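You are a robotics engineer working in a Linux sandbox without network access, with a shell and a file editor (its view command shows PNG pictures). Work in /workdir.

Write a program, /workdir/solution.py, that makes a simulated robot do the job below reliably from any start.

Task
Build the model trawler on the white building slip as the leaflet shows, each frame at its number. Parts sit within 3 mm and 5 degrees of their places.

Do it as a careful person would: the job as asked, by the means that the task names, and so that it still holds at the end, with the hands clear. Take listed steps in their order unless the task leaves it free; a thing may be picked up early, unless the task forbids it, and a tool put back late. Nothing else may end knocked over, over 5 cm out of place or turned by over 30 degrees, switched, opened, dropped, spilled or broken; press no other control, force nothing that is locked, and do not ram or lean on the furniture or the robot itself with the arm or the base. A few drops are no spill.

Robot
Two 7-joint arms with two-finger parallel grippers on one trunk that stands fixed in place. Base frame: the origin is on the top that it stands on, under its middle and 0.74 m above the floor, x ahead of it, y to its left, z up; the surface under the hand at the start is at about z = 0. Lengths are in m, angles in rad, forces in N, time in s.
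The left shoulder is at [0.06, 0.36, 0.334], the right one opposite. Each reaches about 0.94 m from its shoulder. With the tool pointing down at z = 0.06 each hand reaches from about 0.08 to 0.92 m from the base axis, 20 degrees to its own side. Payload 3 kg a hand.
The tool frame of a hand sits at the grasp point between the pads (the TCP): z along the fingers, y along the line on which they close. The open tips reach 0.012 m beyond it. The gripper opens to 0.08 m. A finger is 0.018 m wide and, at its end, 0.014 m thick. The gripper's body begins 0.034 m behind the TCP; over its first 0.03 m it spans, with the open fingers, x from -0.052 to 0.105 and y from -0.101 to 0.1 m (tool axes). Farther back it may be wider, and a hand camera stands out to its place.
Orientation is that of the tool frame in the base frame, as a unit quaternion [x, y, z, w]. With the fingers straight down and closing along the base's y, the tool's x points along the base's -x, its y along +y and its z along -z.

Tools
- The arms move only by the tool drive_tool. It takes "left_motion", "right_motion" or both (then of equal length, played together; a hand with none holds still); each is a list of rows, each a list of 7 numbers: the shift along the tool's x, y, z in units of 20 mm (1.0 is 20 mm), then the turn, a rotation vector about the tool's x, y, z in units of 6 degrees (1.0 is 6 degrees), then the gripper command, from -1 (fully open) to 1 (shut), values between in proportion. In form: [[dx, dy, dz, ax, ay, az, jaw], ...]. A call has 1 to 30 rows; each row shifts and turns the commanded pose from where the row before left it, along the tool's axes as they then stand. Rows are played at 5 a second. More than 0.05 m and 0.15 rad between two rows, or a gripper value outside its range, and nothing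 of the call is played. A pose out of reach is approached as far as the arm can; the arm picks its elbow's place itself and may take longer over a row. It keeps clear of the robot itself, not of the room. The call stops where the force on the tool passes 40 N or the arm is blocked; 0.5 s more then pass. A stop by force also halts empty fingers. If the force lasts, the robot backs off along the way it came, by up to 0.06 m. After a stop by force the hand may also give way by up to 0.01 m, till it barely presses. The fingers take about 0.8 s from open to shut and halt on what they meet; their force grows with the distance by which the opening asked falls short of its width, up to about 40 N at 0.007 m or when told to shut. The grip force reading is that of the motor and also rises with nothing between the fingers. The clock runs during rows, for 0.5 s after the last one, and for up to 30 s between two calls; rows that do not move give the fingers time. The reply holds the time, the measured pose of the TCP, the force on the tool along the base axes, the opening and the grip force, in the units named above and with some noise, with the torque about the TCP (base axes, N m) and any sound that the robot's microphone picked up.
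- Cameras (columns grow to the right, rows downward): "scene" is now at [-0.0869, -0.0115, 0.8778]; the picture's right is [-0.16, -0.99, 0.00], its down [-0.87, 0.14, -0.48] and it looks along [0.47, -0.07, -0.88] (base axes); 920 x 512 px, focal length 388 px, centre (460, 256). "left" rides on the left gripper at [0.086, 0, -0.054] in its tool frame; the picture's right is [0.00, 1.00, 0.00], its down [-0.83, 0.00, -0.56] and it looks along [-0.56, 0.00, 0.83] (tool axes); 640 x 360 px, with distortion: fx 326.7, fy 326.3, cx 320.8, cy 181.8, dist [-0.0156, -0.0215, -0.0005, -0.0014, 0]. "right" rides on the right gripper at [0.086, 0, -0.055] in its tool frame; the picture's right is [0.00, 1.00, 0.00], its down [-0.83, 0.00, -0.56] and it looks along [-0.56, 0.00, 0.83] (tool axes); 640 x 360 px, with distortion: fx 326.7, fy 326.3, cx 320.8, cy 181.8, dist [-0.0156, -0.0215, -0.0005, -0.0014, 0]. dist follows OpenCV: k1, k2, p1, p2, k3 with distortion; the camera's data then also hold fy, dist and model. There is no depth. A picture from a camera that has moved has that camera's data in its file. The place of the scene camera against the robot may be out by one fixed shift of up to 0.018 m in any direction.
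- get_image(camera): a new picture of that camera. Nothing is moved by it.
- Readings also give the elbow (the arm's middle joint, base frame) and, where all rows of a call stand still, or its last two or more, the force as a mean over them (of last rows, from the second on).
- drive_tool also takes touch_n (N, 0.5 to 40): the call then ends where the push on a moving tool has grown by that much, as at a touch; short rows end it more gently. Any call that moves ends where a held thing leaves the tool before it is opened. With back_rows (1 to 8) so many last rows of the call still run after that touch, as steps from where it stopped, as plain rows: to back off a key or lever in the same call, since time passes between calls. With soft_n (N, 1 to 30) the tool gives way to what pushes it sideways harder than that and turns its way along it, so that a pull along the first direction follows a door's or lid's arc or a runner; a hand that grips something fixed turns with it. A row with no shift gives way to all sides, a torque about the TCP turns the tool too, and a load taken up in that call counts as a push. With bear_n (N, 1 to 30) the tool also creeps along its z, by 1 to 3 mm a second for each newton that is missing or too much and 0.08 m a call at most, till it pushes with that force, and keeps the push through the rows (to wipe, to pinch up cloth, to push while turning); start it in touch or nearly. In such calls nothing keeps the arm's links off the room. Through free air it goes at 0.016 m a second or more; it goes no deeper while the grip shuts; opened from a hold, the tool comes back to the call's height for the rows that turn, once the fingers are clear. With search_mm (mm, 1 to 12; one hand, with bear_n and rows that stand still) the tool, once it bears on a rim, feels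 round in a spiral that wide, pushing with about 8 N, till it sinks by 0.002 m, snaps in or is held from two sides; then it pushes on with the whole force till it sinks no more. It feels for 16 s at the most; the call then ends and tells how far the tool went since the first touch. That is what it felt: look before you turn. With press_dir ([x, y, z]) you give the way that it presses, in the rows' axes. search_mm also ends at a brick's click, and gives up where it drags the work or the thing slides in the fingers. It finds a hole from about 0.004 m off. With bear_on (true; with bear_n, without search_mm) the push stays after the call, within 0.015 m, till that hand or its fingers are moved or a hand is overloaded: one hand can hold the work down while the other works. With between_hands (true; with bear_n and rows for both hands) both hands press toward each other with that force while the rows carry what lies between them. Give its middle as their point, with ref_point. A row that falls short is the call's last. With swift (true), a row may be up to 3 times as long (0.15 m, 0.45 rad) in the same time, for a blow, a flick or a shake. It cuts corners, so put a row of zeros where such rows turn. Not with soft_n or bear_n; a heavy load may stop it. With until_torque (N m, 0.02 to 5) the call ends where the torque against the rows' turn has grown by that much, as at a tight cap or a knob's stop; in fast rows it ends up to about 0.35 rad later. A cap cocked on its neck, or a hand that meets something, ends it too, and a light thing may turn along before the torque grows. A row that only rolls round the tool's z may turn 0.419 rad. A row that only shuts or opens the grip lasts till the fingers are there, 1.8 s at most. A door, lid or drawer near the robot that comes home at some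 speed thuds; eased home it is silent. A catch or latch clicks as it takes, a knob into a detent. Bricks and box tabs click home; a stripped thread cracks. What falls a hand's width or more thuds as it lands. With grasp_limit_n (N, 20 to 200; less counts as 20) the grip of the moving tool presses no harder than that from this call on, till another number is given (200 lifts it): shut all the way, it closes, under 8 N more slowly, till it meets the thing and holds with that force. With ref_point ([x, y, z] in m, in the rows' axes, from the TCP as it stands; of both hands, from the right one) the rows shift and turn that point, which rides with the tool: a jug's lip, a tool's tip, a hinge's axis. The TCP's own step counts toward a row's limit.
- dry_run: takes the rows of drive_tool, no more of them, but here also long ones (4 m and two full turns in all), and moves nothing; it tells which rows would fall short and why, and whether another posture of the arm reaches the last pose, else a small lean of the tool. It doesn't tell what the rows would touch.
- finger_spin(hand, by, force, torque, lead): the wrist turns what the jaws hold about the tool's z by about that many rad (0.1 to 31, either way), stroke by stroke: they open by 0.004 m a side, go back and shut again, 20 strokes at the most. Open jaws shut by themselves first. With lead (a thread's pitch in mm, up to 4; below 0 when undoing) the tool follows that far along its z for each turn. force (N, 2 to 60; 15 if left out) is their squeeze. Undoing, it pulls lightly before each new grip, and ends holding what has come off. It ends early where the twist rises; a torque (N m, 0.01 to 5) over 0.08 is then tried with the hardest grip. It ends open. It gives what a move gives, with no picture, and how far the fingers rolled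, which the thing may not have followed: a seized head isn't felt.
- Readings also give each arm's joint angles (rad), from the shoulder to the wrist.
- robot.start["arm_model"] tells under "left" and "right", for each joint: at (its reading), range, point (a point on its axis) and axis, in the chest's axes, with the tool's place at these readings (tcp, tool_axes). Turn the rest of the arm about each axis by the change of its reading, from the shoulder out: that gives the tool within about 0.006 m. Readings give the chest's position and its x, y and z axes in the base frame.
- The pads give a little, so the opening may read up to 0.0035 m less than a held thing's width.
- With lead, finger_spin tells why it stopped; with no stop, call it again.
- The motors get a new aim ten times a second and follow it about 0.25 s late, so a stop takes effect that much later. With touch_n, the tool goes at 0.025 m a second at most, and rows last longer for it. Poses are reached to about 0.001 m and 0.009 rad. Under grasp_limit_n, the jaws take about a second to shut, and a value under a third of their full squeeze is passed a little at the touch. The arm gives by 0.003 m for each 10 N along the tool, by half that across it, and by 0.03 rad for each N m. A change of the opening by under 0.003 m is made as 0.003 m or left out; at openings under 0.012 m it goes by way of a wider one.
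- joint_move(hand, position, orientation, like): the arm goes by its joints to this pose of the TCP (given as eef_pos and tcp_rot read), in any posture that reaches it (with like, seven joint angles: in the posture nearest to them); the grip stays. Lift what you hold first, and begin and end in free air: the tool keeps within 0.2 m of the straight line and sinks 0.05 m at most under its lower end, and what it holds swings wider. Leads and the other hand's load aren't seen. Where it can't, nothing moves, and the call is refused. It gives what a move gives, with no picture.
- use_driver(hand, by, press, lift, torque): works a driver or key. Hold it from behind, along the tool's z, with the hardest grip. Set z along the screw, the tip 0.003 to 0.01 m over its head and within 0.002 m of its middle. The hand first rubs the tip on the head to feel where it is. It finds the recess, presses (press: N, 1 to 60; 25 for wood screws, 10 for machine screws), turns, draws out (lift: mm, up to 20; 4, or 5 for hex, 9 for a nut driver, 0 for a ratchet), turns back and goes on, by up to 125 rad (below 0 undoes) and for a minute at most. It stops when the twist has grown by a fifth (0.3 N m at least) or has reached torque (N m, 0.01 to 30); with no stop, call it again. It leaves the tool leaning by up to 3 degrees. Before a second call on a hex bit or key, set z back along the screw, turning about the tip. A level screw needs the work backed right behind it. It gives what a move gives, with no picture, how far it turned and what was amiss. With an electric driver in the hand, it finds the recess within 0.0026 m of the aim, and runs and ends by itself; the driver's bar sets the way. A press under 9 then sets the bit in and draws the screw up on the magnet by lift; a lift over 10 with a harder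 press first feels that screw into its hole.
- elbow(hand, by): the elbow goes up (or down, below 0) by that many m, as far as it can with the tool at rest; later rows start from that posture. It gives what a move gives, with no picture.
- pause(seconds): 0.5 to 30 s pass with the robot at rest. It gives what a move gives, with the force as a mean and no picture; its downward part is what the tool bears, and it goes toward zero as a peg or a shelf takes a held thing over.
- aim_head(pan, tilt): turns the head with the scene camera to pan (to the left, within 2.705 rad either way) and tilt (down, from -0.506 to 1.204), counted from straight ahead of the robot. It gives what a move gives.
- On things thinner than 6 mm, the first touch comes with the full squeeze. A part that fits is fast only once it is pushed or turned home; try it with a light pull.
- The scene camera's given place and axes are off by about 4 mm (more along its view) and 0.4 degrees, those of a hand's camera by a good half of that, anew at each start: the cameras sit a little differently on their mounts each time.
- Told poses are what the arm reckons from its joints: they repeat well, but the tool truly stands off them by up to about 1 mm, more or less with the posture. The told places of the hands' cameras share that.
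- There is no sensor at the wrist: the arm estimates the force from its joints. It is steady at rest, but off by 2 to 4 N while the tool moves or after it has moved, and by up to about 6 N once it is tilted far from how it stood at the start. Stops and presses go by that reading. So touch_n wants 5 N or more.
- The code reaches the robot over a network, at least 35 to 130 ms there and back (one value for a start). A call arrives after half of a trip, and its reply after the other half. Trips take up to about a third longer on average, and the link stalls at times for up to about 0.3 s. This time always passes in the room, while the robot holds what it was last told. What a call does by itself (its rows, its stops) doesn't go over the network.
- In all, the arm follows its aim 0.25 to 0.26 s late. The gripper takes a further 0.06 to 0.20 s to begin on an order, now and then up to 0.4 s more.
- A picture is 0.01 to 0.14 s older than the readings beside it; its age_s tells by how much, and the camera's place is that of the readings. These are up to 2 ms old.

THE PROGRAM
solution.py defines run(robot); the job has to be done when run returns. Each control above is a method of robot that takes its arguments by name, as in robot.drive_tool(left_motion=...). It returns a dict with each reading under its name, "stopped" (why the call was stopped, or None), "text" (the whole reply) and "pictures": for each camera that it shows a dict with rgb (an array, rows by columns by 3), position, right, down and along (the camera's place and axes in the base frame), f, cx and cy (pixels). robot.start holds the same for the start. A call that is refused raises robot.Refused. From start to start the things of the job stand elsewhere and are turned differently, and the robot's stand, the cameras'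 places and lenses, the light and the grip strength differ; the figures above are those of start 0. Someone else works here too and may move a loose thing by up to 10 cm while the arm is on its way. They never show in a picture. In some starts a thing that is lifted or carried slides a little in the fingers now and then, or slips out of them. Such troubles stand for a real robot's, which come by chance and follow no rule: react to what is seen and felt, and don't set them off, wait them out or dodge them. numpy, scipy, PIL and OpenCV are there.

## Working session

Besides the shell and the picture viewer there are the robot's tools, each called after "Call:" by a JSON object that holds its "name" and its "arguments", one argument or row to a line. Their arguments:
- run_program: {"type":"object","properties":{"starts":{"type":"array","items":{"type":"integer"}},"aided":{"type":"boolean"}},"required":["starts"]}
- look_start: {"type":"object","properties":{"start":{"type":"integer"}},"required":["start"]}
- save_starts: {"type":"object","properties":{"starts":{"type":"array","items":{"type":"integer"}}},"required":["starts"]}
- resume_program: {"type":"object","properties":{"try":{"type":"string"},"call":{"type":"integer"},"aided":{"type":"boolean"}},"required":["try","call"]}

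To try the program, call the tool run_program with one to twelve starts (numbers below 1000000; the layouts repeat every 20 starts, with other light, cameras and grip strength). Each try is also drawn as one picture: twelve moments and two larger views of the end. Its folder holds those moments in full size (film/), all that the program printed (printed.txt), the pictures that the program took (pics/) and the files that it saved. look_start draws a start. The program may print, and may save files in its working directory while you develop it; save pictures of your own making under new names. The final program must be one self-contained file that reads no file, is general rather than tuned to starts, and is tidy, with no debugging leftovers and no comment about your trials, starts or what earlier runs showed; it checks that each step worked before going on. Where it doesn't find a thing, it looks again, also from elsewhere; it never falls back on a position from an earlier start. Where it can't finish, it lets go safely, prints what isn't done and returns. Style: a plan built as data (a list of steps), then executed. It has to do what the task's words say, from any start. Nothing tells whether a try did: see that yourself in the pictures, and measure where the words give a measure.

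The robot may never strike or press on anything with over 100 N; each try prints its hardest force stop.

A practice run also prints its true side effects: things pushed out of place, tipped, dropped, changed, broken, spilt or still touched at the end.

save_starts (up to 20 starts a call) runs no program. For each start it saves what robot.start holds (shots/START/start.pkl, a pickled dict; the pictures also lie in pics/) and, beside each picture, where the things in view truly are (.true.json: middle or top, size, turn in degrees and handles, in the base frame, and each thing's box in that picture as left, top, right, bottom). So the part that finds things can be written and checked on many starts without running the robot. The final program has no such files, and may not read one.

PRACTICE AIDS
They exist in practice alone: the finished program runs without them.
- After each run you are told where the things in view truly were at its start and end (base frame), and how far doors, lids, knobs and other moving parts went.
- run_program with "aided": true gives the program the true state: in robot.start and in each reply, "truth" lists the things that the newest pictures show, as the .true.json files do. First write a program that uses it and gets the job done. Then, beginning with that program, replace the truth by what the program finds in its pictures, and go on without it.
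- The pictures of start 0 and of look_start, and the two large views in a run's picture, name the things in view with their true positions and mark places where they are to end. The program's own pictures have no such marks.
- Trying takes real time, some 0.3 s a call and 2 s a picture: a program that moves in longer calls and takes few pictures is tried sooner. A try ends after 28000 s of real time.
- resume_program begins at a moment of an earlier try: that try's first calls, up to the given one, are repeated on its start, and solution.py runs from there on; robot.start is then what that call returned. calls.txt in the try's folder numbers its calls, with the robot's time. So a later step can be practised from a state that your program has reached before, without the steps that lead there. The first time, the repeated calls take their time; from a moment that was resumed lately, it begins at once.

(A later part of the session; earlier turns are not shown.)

```bash
cd /workdir/dev && cat src/50_hand.py src/60_parts.py
```

```text
# ------------------------------------------------------------------ motion

def shell(xs, ys, zs, pitch):
    """Points on a box (tool axes): all over its end at zs[0], and rings at the other levels."""
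    x, y = np.meshgrid(*(np.linspace(a, b, 1 + math.ceil((b - a) / pitch)) for a, b in (xs, ys)))
    rim = np.isin(x, xs) | np.isin(y, ys)
    return np.vstack([np.c_[x[m], y[m], np.full(m.sum(), z)] for z, m in zip(zs, [rim | True] + [rim] * len(zs))])


TIP = 12.5
FINGER_BOXES = [((-9, 9), (0, 14), (TIP, 6, 0, -7), 4), ((-10, 10), (1, 19), (-8, -19), 5),
                ((-11, 11), (1, 27), (-20, -34), 5)]
BODY_BOXES = [((-22, 22), (-102, 102), (-34, -49), 11), ((-31, 31), (-102, 102), (-50, -75, -100), 13),
              ((-52, -30), (-17, 17), (-44, -83), 11), ((72, 108), (-14, 14), (-48, -82), 10),
              ((30, 72), (-14, 14), (-55, -82), 10), ((-45, 45), (-45, 45), (-110, -155, -200), 23)]
FINGER_POINTS, BODY_POINTS = (np.vstack([shell(*box) for box in boxes]) for boxes in (FINGER_BOXES, BODY_BOXES))
BODY = blocks(*[(*xs, *ys, min(zs), max(zs)) for xs, ys, zs, _ in BODY_BOXES], paint=None)
WRIST_HEAD = np.array([(0, 0, -230.0)])     # the middle of the housing behind the last joint
LENS_PLACE, LENS_AXIS = np.array([86, 0, -54]), unit(np.array([-0.56, 0, 0.83]))
WIDE_OPEN = 80.0
HEADROOM = 18.0     # kept under the hand and its load before they travel


def finger_points(opening):
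    one = FINGER_POINTS + opening / 2 * EY
    return np.vstack([one, one * (1, -1, 1)])


def gripper_points(opening):
    return np.vstack([BODY_POINTS, finger_points(min(opening, WIDE_OPEN))[::2]])


def room_by_gripper(points, opening):
    """How far each set of points (tool axes) stays from the gripper."""
    folded = np.stack([points[..., 0], np.abs(points[..., 1]) - opening / 2, points[..., 2]], -1)
    rooms = []
    for boxes, places in ((BODY_BOXES, points), (FINGER_BOXES, folded)):
        for box in boxes:
            low, high = np.array([(min(span), max(span)) for span in box[:3]]).T
            rooms.append(np.maximum(low - places, places - high).max(-1).min(-1))
    return np.min(rooms, axis=0)


class Relief(Lens):
    """The heights of the known things, one pixel a mm, and the bounds of the free room."""

    FAR = 1e6

    def __init__(self, things, bounds=None, floor=0.0):
        super().__init__(pose((400, 0, self.FAR), np.diag([1.0, -1, -1])), (self.FAR,) * 2, (500, 850), (1000, 1700))
        nearness = self.render(things)[0]
        self.grown = {0: np.maximum(self.FAR - 1 / np.maximum(nearness, 1e-9), floor)}
        self.bounds = bounds

    def heights(self, points, margin=0):
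        if margin not in self.grown:
            grow = cv2.dilate if margin > 0 else cv2.erode
            self.grown[margin] = grow(self.grown[0], np.ones((2 * abs(margin) + 1,) * 2, np.uint8))
        return self.grown[margin][self.index((points[..., :2] - self.told[:2, 3]) * (1, -1) + self.centre)]

    def room(self, points, margin=0):
        """How far each set of points could sink before it meets something that is within the margin sideways."""
        return (points[..., 2] - self.heights(points, margin)).min(-1)

    def room_aside(self, points):
        low, high = self.bounds
        return np.minimum(points[..., :2] - low, high - points[..., :2]).min((-1, -2))

    def room_for_arm(self, tools, joints):
        """The distances of gripper, wrist and elbow from the bounds, the things and the robot's own feet.

        What hangs above the work is never seen, so the arm may only rise high close to the robot.
        """
        body, elbow = apply_each(tools, BODY_POINTS[::3]), joints[:, 3:4]
        wrist = np.hstack([joints[:, 5:], apply_each(tools, WRIST_HEAD)])
        overhead = np.maximum(665 - wrist[..., 2], 430 - wrist[..., 0]).min(1)
        feet = np.linalg.norm(np.abs(body[..., :2]) - np.abs(joints[:, :1, :2]), axis=2)
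        feet = (feet - np.interp(body[..., 2], (130, 190, 260), (76, 88, 120))).min(1)
        return np.array([self.room_aside(body), self.room_aside(elbow) - 85, self.room_aside(wrist) - 60,
                         self.room(wrist, 50) - 70, overhead, feet])


class Rig:
    """The robot with its latest readings."""

    def __init__(self, robot):
        self.robot, self.readings = robot, robot.start
        self.hands = [Hand(self, "left", 1), Hand(self, "right", -1)]

    def call(self, control, **arguments):
        try:
            self.readings = getattr(self.robot, control)(**arguments)
        except self.robot.Refused as refusal:
            raise Trouble(f"{control} was refused: {refusal}") from refusal
        return self.readings["stopped"]


class Hand:
    def __init__(self, rig, name, side):
        self.rig, self.name, self.side = rig, name, side
        start = rig.readings
        chest = pose(np.array(start["chest position"]) * 1000, np.array(start["chest axes"]).T)
        self.arm, self.camera = Arm(start["arm_model"][name], chest), Camera()
        self.home = pose(self.arm.shoulder + (270, -10 * side, 305), tool_down(-90 * side))
        self.aim, self.asked = self.pose, WIDE_OPEN
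        self.load = self.held = self.width = None   # the held part, its pose in tool axes, its thickness

    @property
    def other(self):
        return next(hand for hand in self.rig.hands if hand is not self)

    def reading(self, key):
        return np.array(self.rig.readings[f"{self.name}_{key}"], float)

    @property
    def pose(self):
        return pose(self.reading("eef_pos") * 1000, Rotation.from_quat(self.reading("tcp_rot")).as_matrix())

    @property
    def posture(self):
        return self.reading("joint angles")

    @property
    def opening(self):
        return float(self.reading("width")) * 1000

    @property
    def at_home(self):
        return gap(self.pose, self.home)[0] < 20

    @property
    def points(self):
        """Gripper and load in tool axes, with room for a load that is held off its balance to swing down."""
        points = [gripper_points(self.opening)]
        if self.load:
            load, up = apply(self.held, self.load.shape.outline), self.pose[2, :3]
            lever = abs(np.cross(apply(self.held, self.load.shape.balance), up)[1])
            points += [load, load[::2] - min(1.5 * lever, 25) * up]
        return np.vstack(points)

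    def hold(self, part, held, width):
        self.load, self.held, self.width = part, held, width
        part.pose, part.sure = self.pose @ held, True

    def _arrived(self, goal, stopped, may_stop):
        distance, angle = gap(self.pose, goal)
        short = bool(stopped) or distance > 4 or angle > 3
        self.aim = self.pose if short else goal
        if self.load:
            self.load.pose = self.pose @ self.held
            if self.opening < self.asked + 1.5 or "left the tool" in str(stopped):
                self.load.sure = False
                part, self.load = self.load, None
                raise Trouble(f"the {part.name} slipped out of the fingers")
        if short and not may_stop:
            raise Trouble(f"the {self.name} hand did not arrive: {stopped or 'it fell short'}")
        return not short

    def _drive(self, rows, **feel):
        rows = [[*map(float, row), 1 - self.asked / 40] for row in rows]
        return self.rig.call("drive_tool", **{f"{self.name}_motion": rows}, **feel)

    def glide(self, *legs, touch=None):
        """Moves in straight legs, each a goal and a pace in mm a row; tells whether it arrived."""
        rows, here = [], self.aim
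        for goal, pace in legs:
            shift, turn = goal[:3, 3] - here[:3, 3], rotvec(here[:3, :3].T @ goal[:3, :3])
            count = math.ceil(max(np.linalg.norm(shift) / pace, np.linalg.norm(turn) / min(pace / 2, 6), 1))
            count = min(count, 30 // len(legs))
            rows += [np.r_[shift @ here[:3, :3] @ from_rotvec(turn * i / count) / 20, turn / 6] / count
                     for i in range(count)]
            here = goal
        return self._arrived(here, self._drive(rows, **({"touch_n": touch} if touch else {})), touch)

    def feel_around(self, width, direction):
        """Presses lightly along the direction and spirals till the load sinks; then goes on to the next touch."""
        stopped = self._drive(np.zeros((2, 6)), bear_n=6, search_mm=width,
                              press_dir=(direction @ self.aim[:3, :3]).tolist())
        self._arrived(self.pose, stopped, True)
        self.glide((shifted(self.aim, -1.5 * direction), 1.5))
        self.glide((shifted(self.aim, 30 * direction), 1.5), touch=5)

    def squeeze(self, width):
        """Shuts the fingers on a thing in small steps, and gives way where they meet something fixed."""
        at_rest = self.reading("contact_force")
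        while self.asked > max(width - 12, 0):
            self.grip(self.asked - 3.5 if self.asked > 6.5 else 0)
            push = self.reading("contact_force") - at_rest
            if np.linalg.norm(push) > 6:
                self.glide((shifted(self.aim, 1.2 * unit(push)), 1))

    def grip(self, *openings):
        for self.asked in openings:
            if self._drive(np.zeros((1, 6))):
                self.aim = self.pose

    def _balls(self, postures):
        """Centres and radii of balls that cover forearm, wrist and gripper, with its load or opened wide."""
        tools, axes, joints = self.arm.forward(postures)
        forearm = np.linspace(joints[:, 3], joints[:, 5], 7, axis=1)
        inner_bulge = forearm[:, 3:] - 70 * self.side * axes[:, 5:6]
        large = np.hstack([forearm, inner_bulge, apply_each(tools, WRIST_HEAD)])
        small = apply_each(tools, (self.points if self.load else gripper_points(WIDE_OPEN))[::5])
        return np.hstack([large, small]), np.r_[np.full(large.shape[1], 60), np.full(small.shape[1], 10)]

    def clearance(self, postures, relief):
        """How much room there is in each posture, one row for each kind of obstacle."""
        tools, _, joints = self.arm.forward(postures)
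        rooms = [relief.room(apply_each(tools, self.points), 8), *relief.room_for_arm(tools, joints)]
        if not self.other.at_home:
            (mine, radii), ((yours,), more) = self._balls(postures), self.other._balls(self.other.posture[None])
            rooms.append([(cdist(centres, yours) - radii[:, None] - more).min() for centres in mine])
        return np.array(rooms)

    def _routes(self, start, end):
        """Lists of postures that lead from start to end, the most direct first."""
        yield [end]
        ends = self.arm.forward(np.array([start, end]))[0][:, :3, 3]
        detours = sorted(itertools.product((0, -50, 50, -110, 110), (0, -120, 120), (0, 40, 90, -90, 150, 220)),
                         key=np.linalg.norm)
        for detour, shares in itertools.product(detours, ([0.5], [0.25, 0.75], [0, 0.5, 1])):
            shares = np.array(shares)[:, None]
            seeds = start + shares * (end - start)
            stops = self.arm.forward(seeds)[0]
            places = ends[0] + shares * (ends[1] - ends[0]) + detour
            outward = (places - self.arm.shoulder) * (1, 1, 0)
            stops[:, :3, 3] = places + unit(outward) * np.maximum(315 - np.linalg.norm(outward, axis=1), 0)[:, None]
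            postures, strain = self.arm.solve(stops, seeds)
            if np.isfinite(strain).all():
                yield [*postures, end]

    def rise_clear(self, relief):
        lack = HEADROOM - relief.room(apply(self.pose, self.points), 12)
        if lack > 5:
            self.glide((shifted(self.aim, lack * EZ), 10))

    def travel(self, goal, relief):
        """Goes to the goal by the joints, on a way that is clear of the relief."""
        self.rise_clear(relief)
        start, ((end,), (strain,)) = self.posture, self.arm.solve(goal)
        if not np.isfinite(strain):
            raise Trouble(f"the {self.name} hand cannot reach {goal[:3, 3].round()}")
        wanted = np.minimum(8, self.clearance(np.array([start, end]), relief).min(1) - 2)
        least_lack, way = 7, None
        for route in self._routes(start, end):
            legs = [np.linspace(a, b, 3 + int(np.abs(b - a).max() / 0.03)) for a, b in zip([start] + route, route)]
            lack = (wanted - self.clearance(np.vstack(legs), relief).min(1)).max()
            if lack < least_lack:
                least_lack, way = lack, legs
            if lack <= 0:
                break
        if not way:
            raise Blocked(f"the {self.name} hand has no clear way")
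        for leg in way:
            self._swing(leg, goal if leg is way[-1] else self.arm.forward(leg[-1:])[0][0])

    def _swing(self, postures, goal):
        """Goes through the postures by the joints, or by rows where the robot refuses that."""
        try:
            stopped = self.rig.call("joint_move", hand=self.name, position=(goal[:3, 3] / 1000).tolist(),
                                    orientation=Rotation.from_matrix(goal[:3, :3]).as_quat().tolist(),
                                    like=postures[-1].tolist())
        except Trouble:
            for stop in [*self.arm.forward(postures)[0][8:-1:8], goal]:
                self.glide((stop, 20))
        else:
            self._arrived(goal, stopped, False)

    def snap(self):
        picture = self.rig.robot.get_image(camera=self.name)["pictures"][self.name]
        return View(picture, self.camera, self.pose, self.opening)


# ------------------------------------------------------------------- parts

@dataclass
class Grasp:
    tool: np.ndarray    # pose of the tool in the part's axes
    width: float
    cost: float
    grounded: bool = False      # the fingertips have to reach right down to what the part lies on
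    askew: np.ndarray = None    # the tool's pose before the fingers shut, if the part then has to turn into line

    @property
    def approach(self):
        return self.tool if self.askew is None else self.askew


def pinches(sites, closing, width, tilts, approach=-EZ):
    """Grasps at the sites (place, cost), both ways round and leaning about the closing axis.

    Those cost less that lean little and have the camera over the part.
    """
    grasps = []
    for (place, cost), way, tilt in itertools.product(sites, (1, -1), tilts):
        y, z = way * closing, rot(closing, tilt) @ approach
        x = np.cross(y, z)
        blind = x[:2] @ place[:2] > 9
        grasps.append(Grasp(pose(place, np.c_[x, y, z]), width, cost + abs(tilt) / 25 + 0.5 * blind))
    return grasps


def all_round(sites, width, tilts):
    """Grasps on something round that stands upright."""
    return [grasp for axis, _ in diameters(width) for grasp in pinches(sites, axis, width, tilts)]


def by_the_tips(sites, closing, width, depth, tilts, down=-EZ):
    """Grasps whose fingertips end `depth` beyond the sites."""
    grasps = []
    for (place, cost), tilt in itertools.product(sites, tilts):
        reach = TIP * math.cos(math.radians(tilt)) + 9 * abs(math.sin(math.radians(tilt)))
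        grasps += pinches([(place + (depth - reach) * down, cost)], closing, width, [tilt], down)
    return grasps


def lines(points, *crossings):
    """Lines through a part along which the fingers can shut: a point, a direction and the part's width there."""
    return [(np.array(point, float), axis, width)
            for point in points for axis, width in crossings if width < WIDE_OPEN - 6]


def diameters(width):
    return [(rot(EZ, yaw) @ EY, width) for yaw in range(0, 180, 30)]


# How far the fingertips reach beyond a line, and the cost of that.
DEPTHS = ((0.5, 0.6), (8, 0))
# By what share of its slope a line is taken more level than it lies, and by what angle it is taken from aside.
SKEWS = ((0.5, 0), (0.75, 0), (1, 0), (0, 18), (0, -18), (0.8, 18), (0.8, -18))


def holds(part, skews=((0, 0),), depths=DEPTHS, tilts=(0, 12, 25, 40, 55)):
    """Grasps from above along the lines of a part, however it lies."""
    grasps, up = [], part.pose[2, :3]
    for (point, axis, width), (share, yaw), (depth, cost) in itertools.product(part.lines, skews, depths):
        slope = math.degrees(math.asin(np.clip(axis @ up, -1, 1)))
        roll, level = -share * slope, unit(np.cross(axis, up))
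        if abs(slope + roll) > 50 or abs(roll) > 36 or share and abs(roll) < 4:
            continue
        down = np.cross(axis, level)
        cost += np.linalg.norm(point - part.shape.balance) / 40 + abs(slope + roll) / 30 + math.hypot(roll, yaw) / 10
        reach = depth + width / 2 * math.sin(math.radians(abs(roll)))
        skew = turned(np.eye(4), rot(down, yaw) @ rot(level, roll), point)
        grasps += [replace(grasp, grounded=depth < 1, askew=skew @ grasp.tool)
                   for grasp in by_the_tips([(point, cost)], axis, width, reach, either_way(*tilts), down)]
    return grasps


def either_way(*angles):
    return sorted({sign * angle for angle in angles for sign in (1, -1)}, key=abs)


@dataclass(eq=False)
class Part(Thing):
    name: str = ""
    seat: np.ndarray = None     # its pose in the boat's axes
    entry: float = 0.0          # how far it slides down into its seat
    grasps: list = None         # those with which it can be seated
    lines: list = None          # where else it can be held, for when it has fallen over
    rests: list = None          # the ways it can lie; the first is upright
    twins: tuple = (0,)         # turns about its own z that leave it the same
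    reversible: bool = False    # it is the same upside down
    mix_ups: tuple = ()         # moves that leave it nearly the same
    stand: Shape = None         # what holds it upright in the kit
    perch: float = 0.0          # how high that stand holds it over the board
    onto: Thing = None          # the deck that carries it
    sturdy: bool = False        # it stays put in the fingers while they feel for the seat
    leads: tuple = ()           # poses at which it may have been glimpsed
    tried: tuple = ()           # tool poses, in its own axes, with which it has been reached for
    sure: bool = False          # its pose is known and nothing has happened to it since
    placed: bool = False

    def off(self, T):
        """How far it lies from a pose, whichever way round."""
        return min(apart(self.shape, self.pose @ pose(R=rot(EZ, angle)), T) for angle in self.twins)

    def is_at(self, T):
        shift = math.dist(apply(self.pose, self.shape.middle), apply(T, self.shape.middle))
        return shift < 2.5 and self.off(T) < 2.5 + self.shape.radius / 40


UPRIGHT = [np.eye(3)] * 2
ON_SIDE, ON_FACE = ([rot(axis, 90), rot(axis, -90)] for axis in (EX, EY))
LEANS, STEEP_LEANS = either_way(0, 8, 16, 26), either_way(0, 10, 20, 32, 45, 58)


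def make_keel():
    sites = [((x, 0, -12), abs(x - 8) / 35) for x in (8, -25, 45, -55, 75)]
    return Part(keel_shape(), name="keel", seat=pose((0, 0, SHEER)), entry=10, rests=UPRIGHT + ON_SIDE,
                grasps=pinches(sites, EY, 4, either_way(0, 10, 25, 40)),
                lines=lines([(x, 0, -30) for x in (-112, -90, -50, -28, 10, 50, 70, 110, 128)], (EZ, 60))
                + lines([(x, 0, z) for x in (-128, -50, 10, 70, 130) for z in (-6, -54)], (EY, 4)),
                mix_ups=(pose((20, 0, 0), rot(EZ, 180)),), stand=KEEL_STAND, sturdy=True)


def make_frame(k):
    half, height, power = FRAMES[k]
    sites = [((0, y, z), abs(y) / 20 + abs(z + 5) / 10)
             for y in either_way(14, 17, 20, 30) for z in (-2, -5) if abs(y) < half - 1]
    parallel = [(0, y, -height / 2) for y in either_way(0, 4, 10, 20, 30) if abs(y / half) ** power < 0.025 * power]
    rim = [(0, y, z) for y, z in mirrored([(6, -5), (half - 5, -5), (half - 8, -height / 2), (8, 7 - height)], 0)]
    return Part(frame_shape(k), name=f"frame {k + 1}", seat=pose((STATIONS[k], 0, SHEER)), entry=height,
                grasps=pinches(sites, EX, 4, either_way(0, 12, 24, 36, 48)),
                lines=lines(parallel, (EZ, height)) + lines(rim, (EX, 4)) + lines([(0, 0, -9)], (EY, 2 * half)),
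                rests=UPRIGHT + 2 * ON_FACE + [rot(EY, 180)] + [rot(EY, tilt) @ rot(EX, turn)
                                                                for tilt in (50, -50) for turn in range(0, 360, 90)],
                twins=(0, 180), stand=FRAME_STAND, perch=50 - height, sturdy=True)


def make_stringer(side, y):
    sites = [((x, 0, 0), abs(x) / 12) for x in either_way(0, 4, 36)]
    return Part(stringer_shape(), name=f"{side} stringer", seat=pose((-10, y, SHEER - 5)), entry=10,
                grasps=by_the_tips(sites, EY, 5, 4.5, either_way(0, 10, 18)),
                lines=lines([(x, 0, 0) for x in either_way(0, 25, 45, 75, 102)], (EY, 5), (EZ, 10)),
                rests=UPRIGHT + ON_SIDE, twins=(0, 180), reversible=True, stand=STRINGER_STAND, perch=5)


DECK_RESTS = 2 * UPRIGHT + [rot(EX, angle) for angle in (45, -45, 85, -85, 140, -140, 180)]


def make_aft_deck():
    funnel = all_round([((FUNNEL, 0, 39), 0.5), ((FUNNEL, 0, 45), 1.2)], 16, LEANS)
    rim = [(x, y, 2) for x, y in mirrored([(-86, 10), (-50, 32), (0, 42), (53, 46), (54, 15)], 1)]
    return Part(aft_deck_shape(), name="aft deck", seat=pose((PLUG, 0, SHEER)), entry=7, rests=DECK_RESTS,
                grasps=pinches([((-4, 0, 19), 0)], EY, 40, LEANS) + funnel,
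                lines=lines(rim, (EZ, 4)) + lines([(-4, 0, 14)], (EY, 40)) + lines([(-74, 0, 2)], (EY, 67))
                + lines([(FUNNEL, 0, 34)], *diameters(16)))


def make_fore_deck():
    rim = [(x, y, 2) for x, y in mirrored([(-48, 15), (-48, 47), (0, 40), (50, 25), (95, 4)], 1)]
    return Part(fore_deck_shape(), name="fore deck", seat=pose((HATCH, 0, SHEER)), entry=7, rests=DECK_RESTS,
                grasps=pinches([((6, 0, 19), 0), ((6, 0, 22), 0.3)], EY, 36, LEANS)
                + pinches([((0, 0, 21), 0.3)], EX, 38, LEANS),
                lines=lines(rim, (EZ, 4)) + lines([(0, 0, 15)], (EY, 36)) + lines([(55, 0, 2)], (EY, 66))
                + lines([(0, y, 15) for y in either_way(0, 10)], (EX, 38))
                + lines([(SOCKET - HATCH, 0, 16)], *diameters(16)))


def make_wheelhouse(deck):
    sites = [((0, 0, 14), 0), ((0, 0, 18), 0.6), ((0, 0, 21.2), 2)]
    sites += [((x, y, 14), 0.8) for x, y in ((8, 0), (-8, 0), (0, 8), (0, -8))]
    return Part(wheelhouse_shape(), name="wheelhouse", seat=pose((BRIDGE, 0, SHEER + 35)), entry=7,
                grasps=pinches([s for s in sites if not s[0][1]], EY, 40, STEEP_LEANS)
                + pinches([s for s in sites if not s[0][0]], EX, 42, STEEP_LEANS),
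                lines=lines([(x, 0, -7) for x in either_way(0, 9)], (EY, 36))
                + lines([(0, y, -7) for y in either_way(0, 9)], (EX, 36)) + lines([(0, 0, 14)], (EY, 40), (EX, 42))
                + lines([(-14, 0, -1), (0, 14, -1), (0, -14, -1)], (EZ, 33)),
                rests=2 * UPRIGHT + [rot(a, t) for a in (EX, EY) for t in (86, -86)] + [rot(EY, 171)],
                mix_ups=tuple(pose(R=rot(EZ, angle)) for angle in (90, 180, 270)), onto=deck)


def make_mast(deck):
    return Part(mast_shape(), name="mast", seat=pose((SOCKET, 0, SHEER + 65)), entry=16, rests=UPRIGHT + ON_SIDE,
                grasps=all_round([((0, 0, -1), 0), ((0, 0, 8), 1.2)], 9, STEEP_LEANS),
                lines=lines([(0, 0, -36), (0, 0, -26)], *diameters(10))
                + lines([(0, 0, -56), (0, 0, 8)], *diameters(9)),
                twins=tuple(range(0, 360, 30)), stand=MAST_STAND, onto=deck)


def make_kit():
    """The parts by the steps of the leaflet; within a step their order is free."""
    aft_deck, fore_deck = make_aft_deck(), make_fore_deck()
    return [[make_keel()], [make_frame(k) for k in range(len(FRAMES))],
            [make_stringer("port", 21), make_stringer("starboard", -21)], [aft_deck, fore_deck],
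            [make_wheelhouse(aft_deck)], [make_mast(fore_deck)]]
```

```bash
cd /workdir/dev && cat src/70_site.py; cat dv.py
```

```text
# ---------------------------------------------------- knowing where things are

TABLE, BOARD_TOP, SLIP_TOP = 0.0, 10.0, 26.0
LOW_FLIGHT, HIGH_FLIGHT = 55.0, 105.0   # hands travel above the first, or above the second while a part is astray


class Site:
    """The hands, and all that has been seen of the work."""

    def __init__(self, robot):
        self.hands = Rig(robot).hands
        self.board, self.leaflet, self.slip = Thing(board_shape()), Thing(leaflet_shape()), Thing(slip_shape())
        self.kit = make_kit()
        self.parts, self.stands = sum(self.kit, []), []
        self.wheelhouse = next(part for part in self.parts if part.name == "wheelhouse")
        self.hull = None        # the boat's axes; they lean with the keel in its slot
        self.in_doubt = False   # something went wrong that may have shifted the board

    def things(self, *without):
        known = [self.board, self.leaflet, self.slip] + self.stands + self.parts
        return [thing for thing in known if thing.pose is not None and thing not in without]

    @property
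    def built(self):
        return [part for part in self.parts if part.placed]

    @property
    def lean(self):
        return rotvec((inv(self.slip.pose) @ self.hull)[:3, :3])[0]

    @property
    def upright(self):
        return self.hull @ pose(R=rot(EX, -self.lean))

    @property
    def holder(self):
        return next((hand for hand in self.hands if hand.load), None)

    def move_hull(self, hull):
        self.hull = hull
        for part in self.built:
            part.pose = hull @ part.seat

    def note(self, part, T):
        """Keeps where a part was seen, and with its first sighting the stand that it came in."""
        if part.reversible and T[2, 2] < 0:
            T = T @ pose(R=rot(EX, 180))
        if part.stand and part.pose is None and T[2, 2] > 0.95:
            self.stands.append(Thing(part.stand, T))
        part.pose, part.sure = T, True

    def relief(self, *without, extra=(), floor=TABLE):
        """What the hands have to keep clear of. The free room is taken to end a hand's length beyond the board."""
        bounds = np.array([[-400.0, -520], [720, 520]])
        if self.board.pose is not None:
            corners = apply(self.board.pose, self.board.shape.outline)
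            bounds[1] = corners[:, 0].max() + 190, max(corners[:, 1].max() + 220, bounds[1, 1])
            bounds[0, 1] = min(corners[:, 1].min() - 220, bounds[0, 1])
        return Relief(self.things(*without, *(hand.load for hand in self.hands)) + list(extra), bounds, floor)

    def airspace(self, *without):
        return self.relief(*without, floor=LOW_FLIGHT if all(part.sure for part in self.parts) else HIGH_FLIGHT)

    def park(self, hand):
        if not hand.at_home:
            hand.travel(hand.home, self.airspace())

    def travel(self, hand, goal):
        """Moves one hand; the other makes way, unless it holds a part."""
        if not hand.other.load:
            self.park(hand.other)
        hand.travel(goal, self.airspace())

    def look(self, target, distance, yaws=None, pitch=5, hands=None, ignoring=()):
        """A view of the target from a free place, as near to one of the yaws and to the pitch as can be."""
        relief, sight = self.airspace(), self.relief(*ignoring)
        angles = np.array(list(itertools.product(range(-180, 180, 15), {pitch, 0, 12, 24, 36}, (1, 1.25, 1.6))))
        R = np.array([tool_down(yaw, tilt) for yaw, tilt, _ in angles])
        eyes = target - distance * angles[:, 2:] * (R @ LENS_AXIS)
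        goals = poses(eyes - R @ LENS_PLACE, R)
        rays = target + np.linspace(0.12, 1, 40)[:, None] * (eyes - target)[:, None]
        wish = np.abs(angles[:, 1] - pitch) / 20 + 4 * (angles[:, 2] - 1) + 2.5 * (sight.room(rays, 8) < 0)
        if self.holder:
            wish += 5 * (room_by_gripper(apply(inv(self.holder.pose), rays), WIDE_OPEN) < 5)
        if yaws is not None:
            wish += np.abs(wrap(angles[:, :1] - yaws)).min(1) / 15
        hands, costs = hands or self.hands, []
        for hand in hands:
            postures, strain = hand.arm.solve(goals)
            strain[hand.clearance(postures, relief).min(0) < HEADROOM] = np.inf
            costs.append(wish + strain + np.abs(postures - hand.posture).max(1) / 4 + 1.5 * hand.at_home)
        for h, i in cheapest(np.array(costs), 6):
            with suppress(Blocked):
                self.travel(hands[h], goals[i])
                if not hands[h].load and hands[h].asked < WIDE_OPEN:
                    hands[h].grip(WIDE_OPEN)
                return hands[h].snap()
        raise Trouble(f"no camera gets a view of {np.round(target)}")

    def look_around(self, target, distance, count=2, ignoring=()):
        """Views of the target from several sides."""
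        views, yaws = [], None
        for _ in range(count):
            views.append(self.look(target, distance, yaws, ignoring=ignoring))
            used = [math.degrees(math.atan2(-v.hand_pose[0, 1], v.hand_pose[1, 1])) for v in views]
            yaws = [yaw for yaw in range(0, 360, 15) if np.abs(wrap(yaw - np.array(used))).min() > 70] or None
        return views

    def spot(self, thing, views, floor, rest=np.eye(3), allowed=anywhere):
        """Keeps the thing's pose if the views show it clearly; tells whether they do."""
        found = identify(thing.shape, views, self.things(thing), [rest], [floor], allowed)
        if not found or not found[0].sound:
            return False
        thing.pose = found[0].pose
        return True

    def spot_leaflet(self, views):
        def off_board(guesses):
            return (np.abs((inv(self.board.pose) @ guesses)[:, :2, 3]) > (360, 160)).any(1)

        return self.spot(self.leaflet, views, TABLE, rot(EY, 28), off_board)

    def find_slip(self):
        """Finds the slip and the leaflet, and takes the board to lie around the slip; returns the views."""
        views = []
        for y in (0, 200, -200, 400, -400):
            views.append(self.look(np.array([400, y, TABLE]), 380, [0], 14))
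            if self.spot(self.slip, views, BOARD_TOP):
                self.board.pose = shifted(self.slip.pose, (BOARD_TOP - SLIP_TOP) * EZ)
                if self.spot_leaflet(views):
                    return views
        raise Trouble("the building slip or the leaflet is nowhere to be seen")

    def calibrate(self, hand):
        """Shows the slip to the hand's camera from four sides; returns the views and the slip's pose."""
        target = self.slip.pose[:3, 3] - 15 * EX
        views = [self.look(target, distance, [-hand.side * yaw], pitch, [hand])
                 for yaw, pitch, distance in ((0, 10, 210), (90, 34, 250), (90, 0, 215), (180, 20, 220))]
        slip, support = calibrate(hand.camera, views, self.slip, [])
        if support < 0.6:
            raise Trouble(f"the {hand.name} camera's views of the slip do not agree")
        return views, slip

    def candidates(self, part, views, near=np.zeros(3), within=np.inf, in_stand=False):
        """Fits of the part to the views, the best first; places in the air or inside other things are left out."""
        scene, ground = self.things(part), self.relief(part, *self.stands)
        rests, floors, perches, hints = part.rests, [TABLE, BOARD_TOP, BOARD_TOP], [BOARD_TOP + part.perch], part.leads
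        if in_stand:
            rests, floors = rests[:1], perches
        elif part.pose is not None:
            floors += [SLIP_TOP, SLIP_TOP + SHEER]
            perches += [SLIP_TOP + apply(part.seat, part.shape.outline)[:, 2].min()]
            hints = [part.pose, self.hull @ part.seat] + [s.pose for s in self.stands if s.shape is part.stand]

        def allowed(guesses):
            points = apply_each(guesses, part.shape.dabs[0][::6])
            free = ((points[..., 2] > ground.heights(points) - 4).mean(1) > 0.7) & (ground.room(points, 8) < 28)
            places = guesses[:, :2, 3]
            for hand in self.hands:
                from_foot = places - hand.arm.shoulder[:2]
                free &= (from_foot[:, 0] > 20) & (np.linalg.norm(from_foot, axis=1) > 115)
            return free & (ground.room_aside(points) > 0) & (np.linalg.norm(places - near[:2], axis=1) < within)

        def worth(f):
            return gain(Thing(part.shape, f.pose), views, scene)

        found = identify(part.shape, views, scene, rests, floors, allowed, hints, perches)
        found = [f for f in found[:3] if worth(f) > 0.2]
        if found and part.mix_ups:
            rivals = [fit_one(part.shape, found[0].pose @ mix_up, views, scene, (2, 2, 0.3, 0.2, 0.2, 1), (6, 3))
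                      for mix_up in part.mix_ups]
            found[0] = max(found[0], *rivals, key=worth)
        return found

    def survey(self):
        """Calibrates both cameras and notes where everything stands."""
        views, slips = self.find_slip(), []
        for hand in sorted(self.hands, key=lambda h: h.at_home):
            close_ups, slip = self.calibrate(hand)
            slips.append(slip)
            end = max(apply(self.board.pose, [(300, 0, 10), (-300, 0, 10)]), key=lambda p: p[1] * hand.side)
            views += [close_ups[1]] + [self.look(end, 330, [-hand.side * yaw], 12, [hand]) for yaw in (100, 0)]
        self.slip.pose = shifted(turned(slips[0], from_rotvec(rotvec((slips[1] @ inv(slips[0]))[:3, :3]) / 2),
                                        slips[0][:3, 3]), (slips[1] - slips[0])[:3, 3] / 2)
        self.move_hull(self.slip.pose)
        if not self.spot(self.board, views, TABLE):
            raise Trouble("the edges of the board cannot be made out")
        self.spot_leaflet(views)
        self.take_stock(views)

    def take_stock(self, views):
        """Notes the parts that the views show clearly; each one found helps to tell the others apart."""
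        for part in sorted(self.parts, key=lambda p: ("deck" not in p.name, -p.shape.radius)):
            found = self.candidates(part, views, in_stand=bool(part.stand))
            part.leads = [f.pose for f in found[:2] if f.merit > 0.25]
            if found and found[0].sound and found[0].points >= 100 and found[0].pose[2, 2] > 0.9:
                self.note(part, found[0].pose)

    def examine(self, part, place):
        """Looks for the part closely around a place; tells whether it is there."""
        distance = max(180, 1.6 * part.shape.radius)
        for _ in range(2):
            views = self.look_around(place, distance, ignoring=[part])
            found = self.candidates(part, views, place, 130 + part.shape.radius)
            if not found or found[0].merit < 0.2:
                return False
            middle = apply(found[0].pose, part.shape.middle)
            if found[0].sound and np.linalg.norm(middle - place) < 0.35 * distance:
                self.note(part, found[0].pose)
                return True
            place = middle
        return False

    def follow_up(self, part, leads):
        """Looks closely at each pose, or at the ground under it, till the part is found."""
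        ground = self.relief(part)
        places = [apply(lead, part.shape.middle) for lead in leads]
        return any(self.examine(part, np.r_[p[:2], min(p[2], ground.heights(p, 8) + 30)]) for p in places)

    def locate(self, part):
        """Finds the part where it was last seen, or else anywhere around the board."""
        if self.follow_up(part, part.leads if part.pose is None else [part.pose]):
            return
        last = (self.slip if part.pose is None else part).pose[:3, 3]
        spots = apply(self.board.pose, [(x, y, 0) for x in (-340, 0, 340) for y in (90, -90)])
        for spot in sorted(spots, key=lambda p: np.linalg.norm(p - last)):
            found = self.candidates(part, self.look_around(spot, 330), spot, 330)
            if self.follow_up(part, [f.pose for f in found[:2] if f.merit > 0.25]):
                return
        raise Trouble(f"the {part.name} is nowhere to be seen")

    def measure_hull(self, views, deck=None):
        """Updates where the hull stands and how it leans, last by one deck if given; tells whether it was seen."""
        slip = fit([self.slip], views, self.things(self.slip), self.slip.pose, (0.7, 0.7, 0.3, 0.05, 0.1, 0.15), (8, 3))
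        self.move_hull((slip.pose if slip.sound else self.slip.pose) @ pose(R=rot(EX, self.lean)))
        seen = slip.sound
        for things, spread, reaches in ((self.built, (0.15, 0.6, 0.3, 3.0, 0.1, 0.15), (20, 6, 3)),
                                        ([deck] if deck else [], (0.8, 0.6, 0.2, 0.1, 0.1, 0.3), (6, 3))):
            hull = things and fit(things, views, self.things(*things), self.hull, spread, reaches)
            if hull and hull.sound:
                self.move_hull(hull.pose)
                seen = True
        return seen

    def shift_of(self, base, riders, views):
        """How a level base has shifted with what is fixed on it, if the views clearly show that it has."""
        things = [base] + riders
        scene = self.things(*things)

        def fit_from(start, share):
            moved = [Thing(thing.shape, start @ inv(base.pose) @ thing.pose) for thing in things]
            return fit(moved, views, scene, start, np.multiply((6, 6, 0.1, 0, 0, 1.5), share), (20, 6, 3))

        kept, starts = fit_from(base.pose, 0.05), [base.pose]
        if not kept.sound:
            floor = apply(base.pose, base.shape.outline)[:, 2].min()
            found = [f.pose for f in identify(base.shape, views, scene, [np.eye(3)], [floor])]
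            starts += [shifted(T, (base.pose - T)[2, 3] * EZ) for T in found if gap(T, base.pose)[1] < 80]
        seen = max((fit_from(start, 1) for start in starts), key=lambda f: f.support)
        clear = seen.support > max(kept.support + 0.08, 0.42) and apart(self.slip.shape, seen.pose, base.pose) > 4
        return seen.pose @ inv(base.pose) if clear else np.eye(4)

    def follow_board(self, views):
        """Keeps up with the board and the slip, which both lie loose."""
        shift = self.shift_of(self.slip, self.built, views)
        self.slip.pose = shift @ self.slip.pose
        self.move_hull(shift @ self.hull)
        shift = self.shift_of(self.board, self.stands, views)
        for thing in self.things(self.leaflet, self.slip, *self.built, *(hand.load for hand in self.hands)):
            thing.pose = shift @ thing.pose

    def check_board(self):
        views = self.look_around(self.slip.pose[:3, 3], 260, ignoring=self.built)
        self.follow_board(views)
        self.measure_hull(views)
        self.in_doubt = False


"""dev helpers: load the sources, recorded pictures, overlays"""
import glob,pickle,time,os,sys
for f in sorted(glob.glob('/workdir/dev/src/*.py')): exec(compile(open(f).read(),f,'exec'))
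from PIL import Image,ImageDraw
from scipy.spatial import cKDTree
np.set_printoptions(precision=2,suppress=True,linewidth=170)
RUNS='/workdir/runs/'
class Run:
    def __init__(s,name,cams=None):
        s.name=name; s.files=sorted(glob.glob(RUNS+name+'/[0-9]*.pkl')); s.cams=cams or {'left':Camera(),'right':Camera()}; s.cache={}
    def find(s,pat): return [i for i,f in enumerate(s.files) if pat in os.path.basename(f)]
    def view(s,i):
        if isinstance(i,str): i=s.find(i)[0]
        if i not in s.cache:
            a=pickle.load(open(s.files[i],'rb')); h=list(a['pictures'])[0]; st=a['state']
            if 'png' in a['pictures'][h]: a['pictures'][h]['rgb']=cv2.imdecode(a['pictures'][h]['png'],1)
            v=View(a['pictures'][h],s.cams[h],pose(np.array(st[h+'_eef_pos'])*1000,Rotation.from_quat(st[h+'_tcp_rot']).as_matrix()),st[h+'_width']*1000)
            v.name=os.path.basename(s.files[i])[:-4]; v.hand=h; v.truth=a.get('truth',[]); v.state=st; v.site=a.get('site'); v.call=a.get('call'); s.cache[i]=v
        return s.cache[i]
def overlay(v,things,scene=(),scale=3,crop=True,pad=25,gamma=0.7,size=None):
    L=v.render(list(scene)+list(things)); pts=np.concatenate([v.pixels(v.edge_points(t,L)[0]) for t in things])
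    lo,hi=np.array([0,0]),v.size
    if crop is True and len(pts): lo=np.maximum(pts.min(0)-pad,0).astype(int); hi=np.minimum(pts.max(0)+pad,v.size).astype(int)
    elif crop is not True and crop: lo,hi=np.array(crop[:2]),np.array(crop[2:])
    if size: scale=min(size[0]/(hi-lo)[0],size[1]/(hi-lo)[1])
    im=((v.rgb[lo[1]:hi[1],lo[0]:hi[0]]/255)**gamma*255).astype(np.uint8)
    I=Image.fromarray(im).resize(tuple(((hi-lo)*scale).astype(int)),Image.BICUBIC); d=ImageDraw.Draw(I)
    for x,y in (pts-lo+0.5)*scale: d.ellipse([x-0.9,y-0.9,x+0.9,y+0.9],fill=(255,0,255))
    I=I.rotate(180); ImageDraw.Draw(I).text((2,2),getattr(v,'name',''),fill=(255,255,0)); return I
def stack(ims,out='/workdir/dev/a.png',cols=2):
    rows=[ims[i:i+cols] for i in range(0,len(ims),cols)]
    W=Image.new('RGB',(max(sum(i.width for i in r) for r in rows),sum(max(i.height for i in r) for r in rows))); y=0
    for r in rows:
        x=0
        for i in r: W.paste(i,(x,y)); x+=i.width
        y+=max(i.height for i in r)
    W.save(out)
BOAT=rot(EZ,-90)
YCS={'start0':0,'start1':0,'start2':100,'start3':100,'start5':100,'start7':100,'start9':100,'start13':-100,'start15':-50}
def calib(r,say=False):
    yc=r.yc=YCS[r.name.split('_')[1]]; r.slip={}; f='/workdir/dev/cal_'+r.name+'.pk'
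    for h in r.cams:
        vs=[r.view(i) for i in (r.find(h+'_over')+r.find(h+'_cal'))[:8]]
        if os.path.exists(f) and not say: r.cams[h].offset,r.slip[h]=pickle.load(open(f,'rb'))[h]; continue
        t=time.time(); r.slip[h],s=calibrate(r.cams[h],vs,Thing(slip_shape(),pose((357,yc,26),BOAT)),[])
        o=r.cams[h].offset; print(r.name,h,o[:3,3],np.radians(rotvec(o[:3,:3]))*1000,'slip',r.slip[h][:3,3],rotvec(r.slip[h][:3,:3]@BOAT.T),round(s,2),r.cams[h].cast,round(time.time()-t,1))
    pickle.dump({h:(r.cams[h].offset,r.slip[h]) for h in r.cams},open(f,'wb'))
    r.cache.clear(); return r

def nominal(S):
    """parts at their start places, from the slip pose S"""
    def at(x,y,z,yaw=-90): return S@inv(pose((357.35,0,26),BOAT))@pose((357.35+x,y,z),rot(EZ,yaw))
    P={'slip':Thing(slip_shape(),S),'keel':Thing(keel_shape(),at(-88,0,70))}
    for k,(x,y) in {1:(0,260),2:(-60,-280),3:(120,260),4:(60,-280),5:(-60,260),6:(0,-280),7:(60,260)}.items(): P['f%d'%k]=Thing(frame_shape(k-1),at(x,y,60,0))
    P['s0']=Thing(stringer_shape(),at(-140,-145,20)); P['s1']=Thing(stringer_shape(),at(-140,125,20))
    P['aft']=Thing(aft_deck_shape(),at(118,73.8,10)); P['fore']=Thing(fore_deck_shape(),at(118,-79.7,10)); P['mast']=Thing(mast_shape(),at(130,-325,72))
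    return P
def others(P,*n): return [t for k,t in P.items() if k not in n]
def edge_cost(v,things,under):
    L=v.render(things,under)
    p,a,pa,pb=(np.concatenate(x) for x in zip(*(v.edge_points(t,L) for t in things)))
    if len(p)<3: return np.zeros(0)
    sl,sc=v.profiles(v.pixels(p),a,pa,pb,4)
    pk=np.pad((sl[:,1:-1]>=sl[:,:-2])&(sl[:,1:-1]>sl[:,2:]),((0,0),(1,1))); pl=np.arange(sl.shape[1])/2-4
    k=np.clip((sc*pk/(1+(pl/1.5)**2)).argmax(1),1,len(pl)-2); r=np.arange(len(k))
    f=pl[k]+np.clip((sl[r,k+1]-sl[r,k-1])/(4*(2*sl[r,k]-sl[r,k-1]-sl[r,k+1])+1e-9),-.3,.3)
    return np.minimum(1,3*sc[r,k])*pk[r,k]/(1+(f/1.0)**2)
def tune(make,x,cases,steps=(1,0.5,0.25),spread=(1.5,1.5,0.3,0.2,0.2,1.5),free=None):
    """cases: [pose, views, scene]"""
    x=dict(x); U=[[v.render(c[2]) for v in c[1]] for c in cases]
    def val(x):
        s=make(**x); return np.concatenate([edge_cost(v,[Thing(s,c[0])],u) for c,us in zip(cases,U) for v,u in zip(c[1],us)]).mean()
    for st in steps:
        if spread:
            for c in cases: c[0]=fit([Thing(make(**x),c[0])],c[1],c[2],c[0],spread,(5,3)).pose
        b=val(x)
        for k in free or x:
            for d in (st,-st):
                ok=False
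                while True:
                    y=dict(x); y[k]+=d; c=val(y)
                    if c>b+2e-4: x,b,ok=y,c,True
                    else: break
                if ok: break
        print(round(b,3),x)
    return x
ALL=['004_start0','006_start3','007_start1','009_start2','009_start5','009_start7','009_start9','009_start13','009_start15']
def stands(P):
    return {'st_'+k:Thing({'k':KEEL_STAND,'f':FRAME_STAND,'s':STRINGER_STAND,'m':MAST_STAND}[k[0]],t.pose) for k,t in P.items() if k not in('slip','aft','fore','wh')}
import json
def true_wh(n):
    t=[t for c in('scene','right','left') for t in json.load(open(f'/workdir/shots/{n%20}/pics/000_{c}.true.json'))['things'] if 'wheelhouse' in t['name']]
    return t[0] if t else None
def say(T): return f"{T[:3,3].round(1)} yaw {math.degrees(math.atan2(T[1,0],T[0,0])):.1f} tilt {math.degrees(math.acos(min(1,T[2,2]))):.1f}"
def err(shape,A,B): return cKDTree(apply(A,shape.table[0])).query(apply(B,shape.table[0]))[0].max()
class _Rob:
    def __init__(s,n): s.start=pickle.load(open(f'/workdir/shots/{n%20}/start.pkl','rb'))
def restore(s,d):
    for t,T in zip((s.board,s.leaflet,s.slip),d['poses']): t.pose=T
    s.hull=d['hull']; s.stands=[Thing(s.parts[i].stand,T) for i,T in d['stands']]
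    for p,v in zip(s.parts,d['parts']): vars(p).update(v)
    for h,v in zip(s.hands,d['hands']):
        h.camera.offset,h.camera.casts,h.aim,h.asked,h.held,h.width=v['offset'],list(v['casts']),v['aim'],v['asked'],v['held'],v['width']; h.load=None if v['load'] is None else s.parts[v['load']]
_SITE={}
def at(run,*ns):
    """site as it was at the last of the pictures, and their views"""
    n=int(run.split('start')[1])
    if n not in _SITE: _SITE[n]=Site(_Rob(n))
    s=_SITE[n]; r=Run(run); a=pickle.load(open(r.files[ns[-1]],'rb')); restore(s,a['site']); s.hands[0].rig.readings=a['state']
    r.cams={h.name:h.camera for h in s.hands}
    return s,[r.view(i) for i in ns]
def part(s,name): return next(p for p in s.parts if name in p.name)
def raw(v): 
    I=Image.fromarray(((v.rgb/255)**0.8*255).astype(np.uint8)).rotate(180); ImageDraw.Draw(I).text((2,2),v.name,fill=(255,255,0)); return I
def truth_of(v,p):
    key=p.name.split()[0 if 'frame' in p.name or 'deck' in p.name else -1]
    return [t for t in v.truth if key in t['name']]
def sheet(cases,cols=3,half=(105,70),scale=2):
    """cases: (run, snap, place or None, part name): crops around the place"""
    ims=[]
    for run,n,place,name in cases:
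        s,(v,)=at(run,n); p=part(s,name); place=apply(p.pose,p.shape.middle) if place is None else np.array(place,float)
        k=2 if name in('keel','stringer') or 'stringer' in name or 'deck' in name else 1; h=np.array(half)*k
        c=np.clip(v.pixels(apply(inv(v.pose),place)),h,v.size-h).astype(int); v.name=run[-2:]+' '+v.name
        ims.append(overlay(v,[p],s.things(p),scale=scale/k,crop=(*(c-h),*(c+h))))
    stack(ims,cols=cols)
def pview(run,call,s,opening=80):
    """a view from an unaided run's pics folder; s: a site restored from a dev run of the same start"""
    f=glob.glob(f'{RUNS}{run}/pics/{call:03d}_*.png')[0]; h=next(h for h in s.hands if h.name in os.path.basename(f))
    p=json.load(open(f[:-4]+'.json')); p['rgb']=np.array(Image.open(f).convert('RGB'))
    st=pickle.load(open(f"/workdir/shots/{int(run.split('start')[1])%20}/start.pkl",'rb'))
    told=lambda q:pose(np.array(q['position'])*1000,Rotation.from_matrix(np.array([q[k] for k in('right','down','along')],float).T).as_matrix())
    H=pose(np.array(st[h.name+'_eef_pos'])*1000,Rotation.from_quat(st[h.name+'_tcp_rot']).as_matrix())
    v=View(p,h.camera,told(p)@inv(inv(H)@told(st['pictures'][h.name])),opening); v.name=os.path.basename(f)[:-4]; return v
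```

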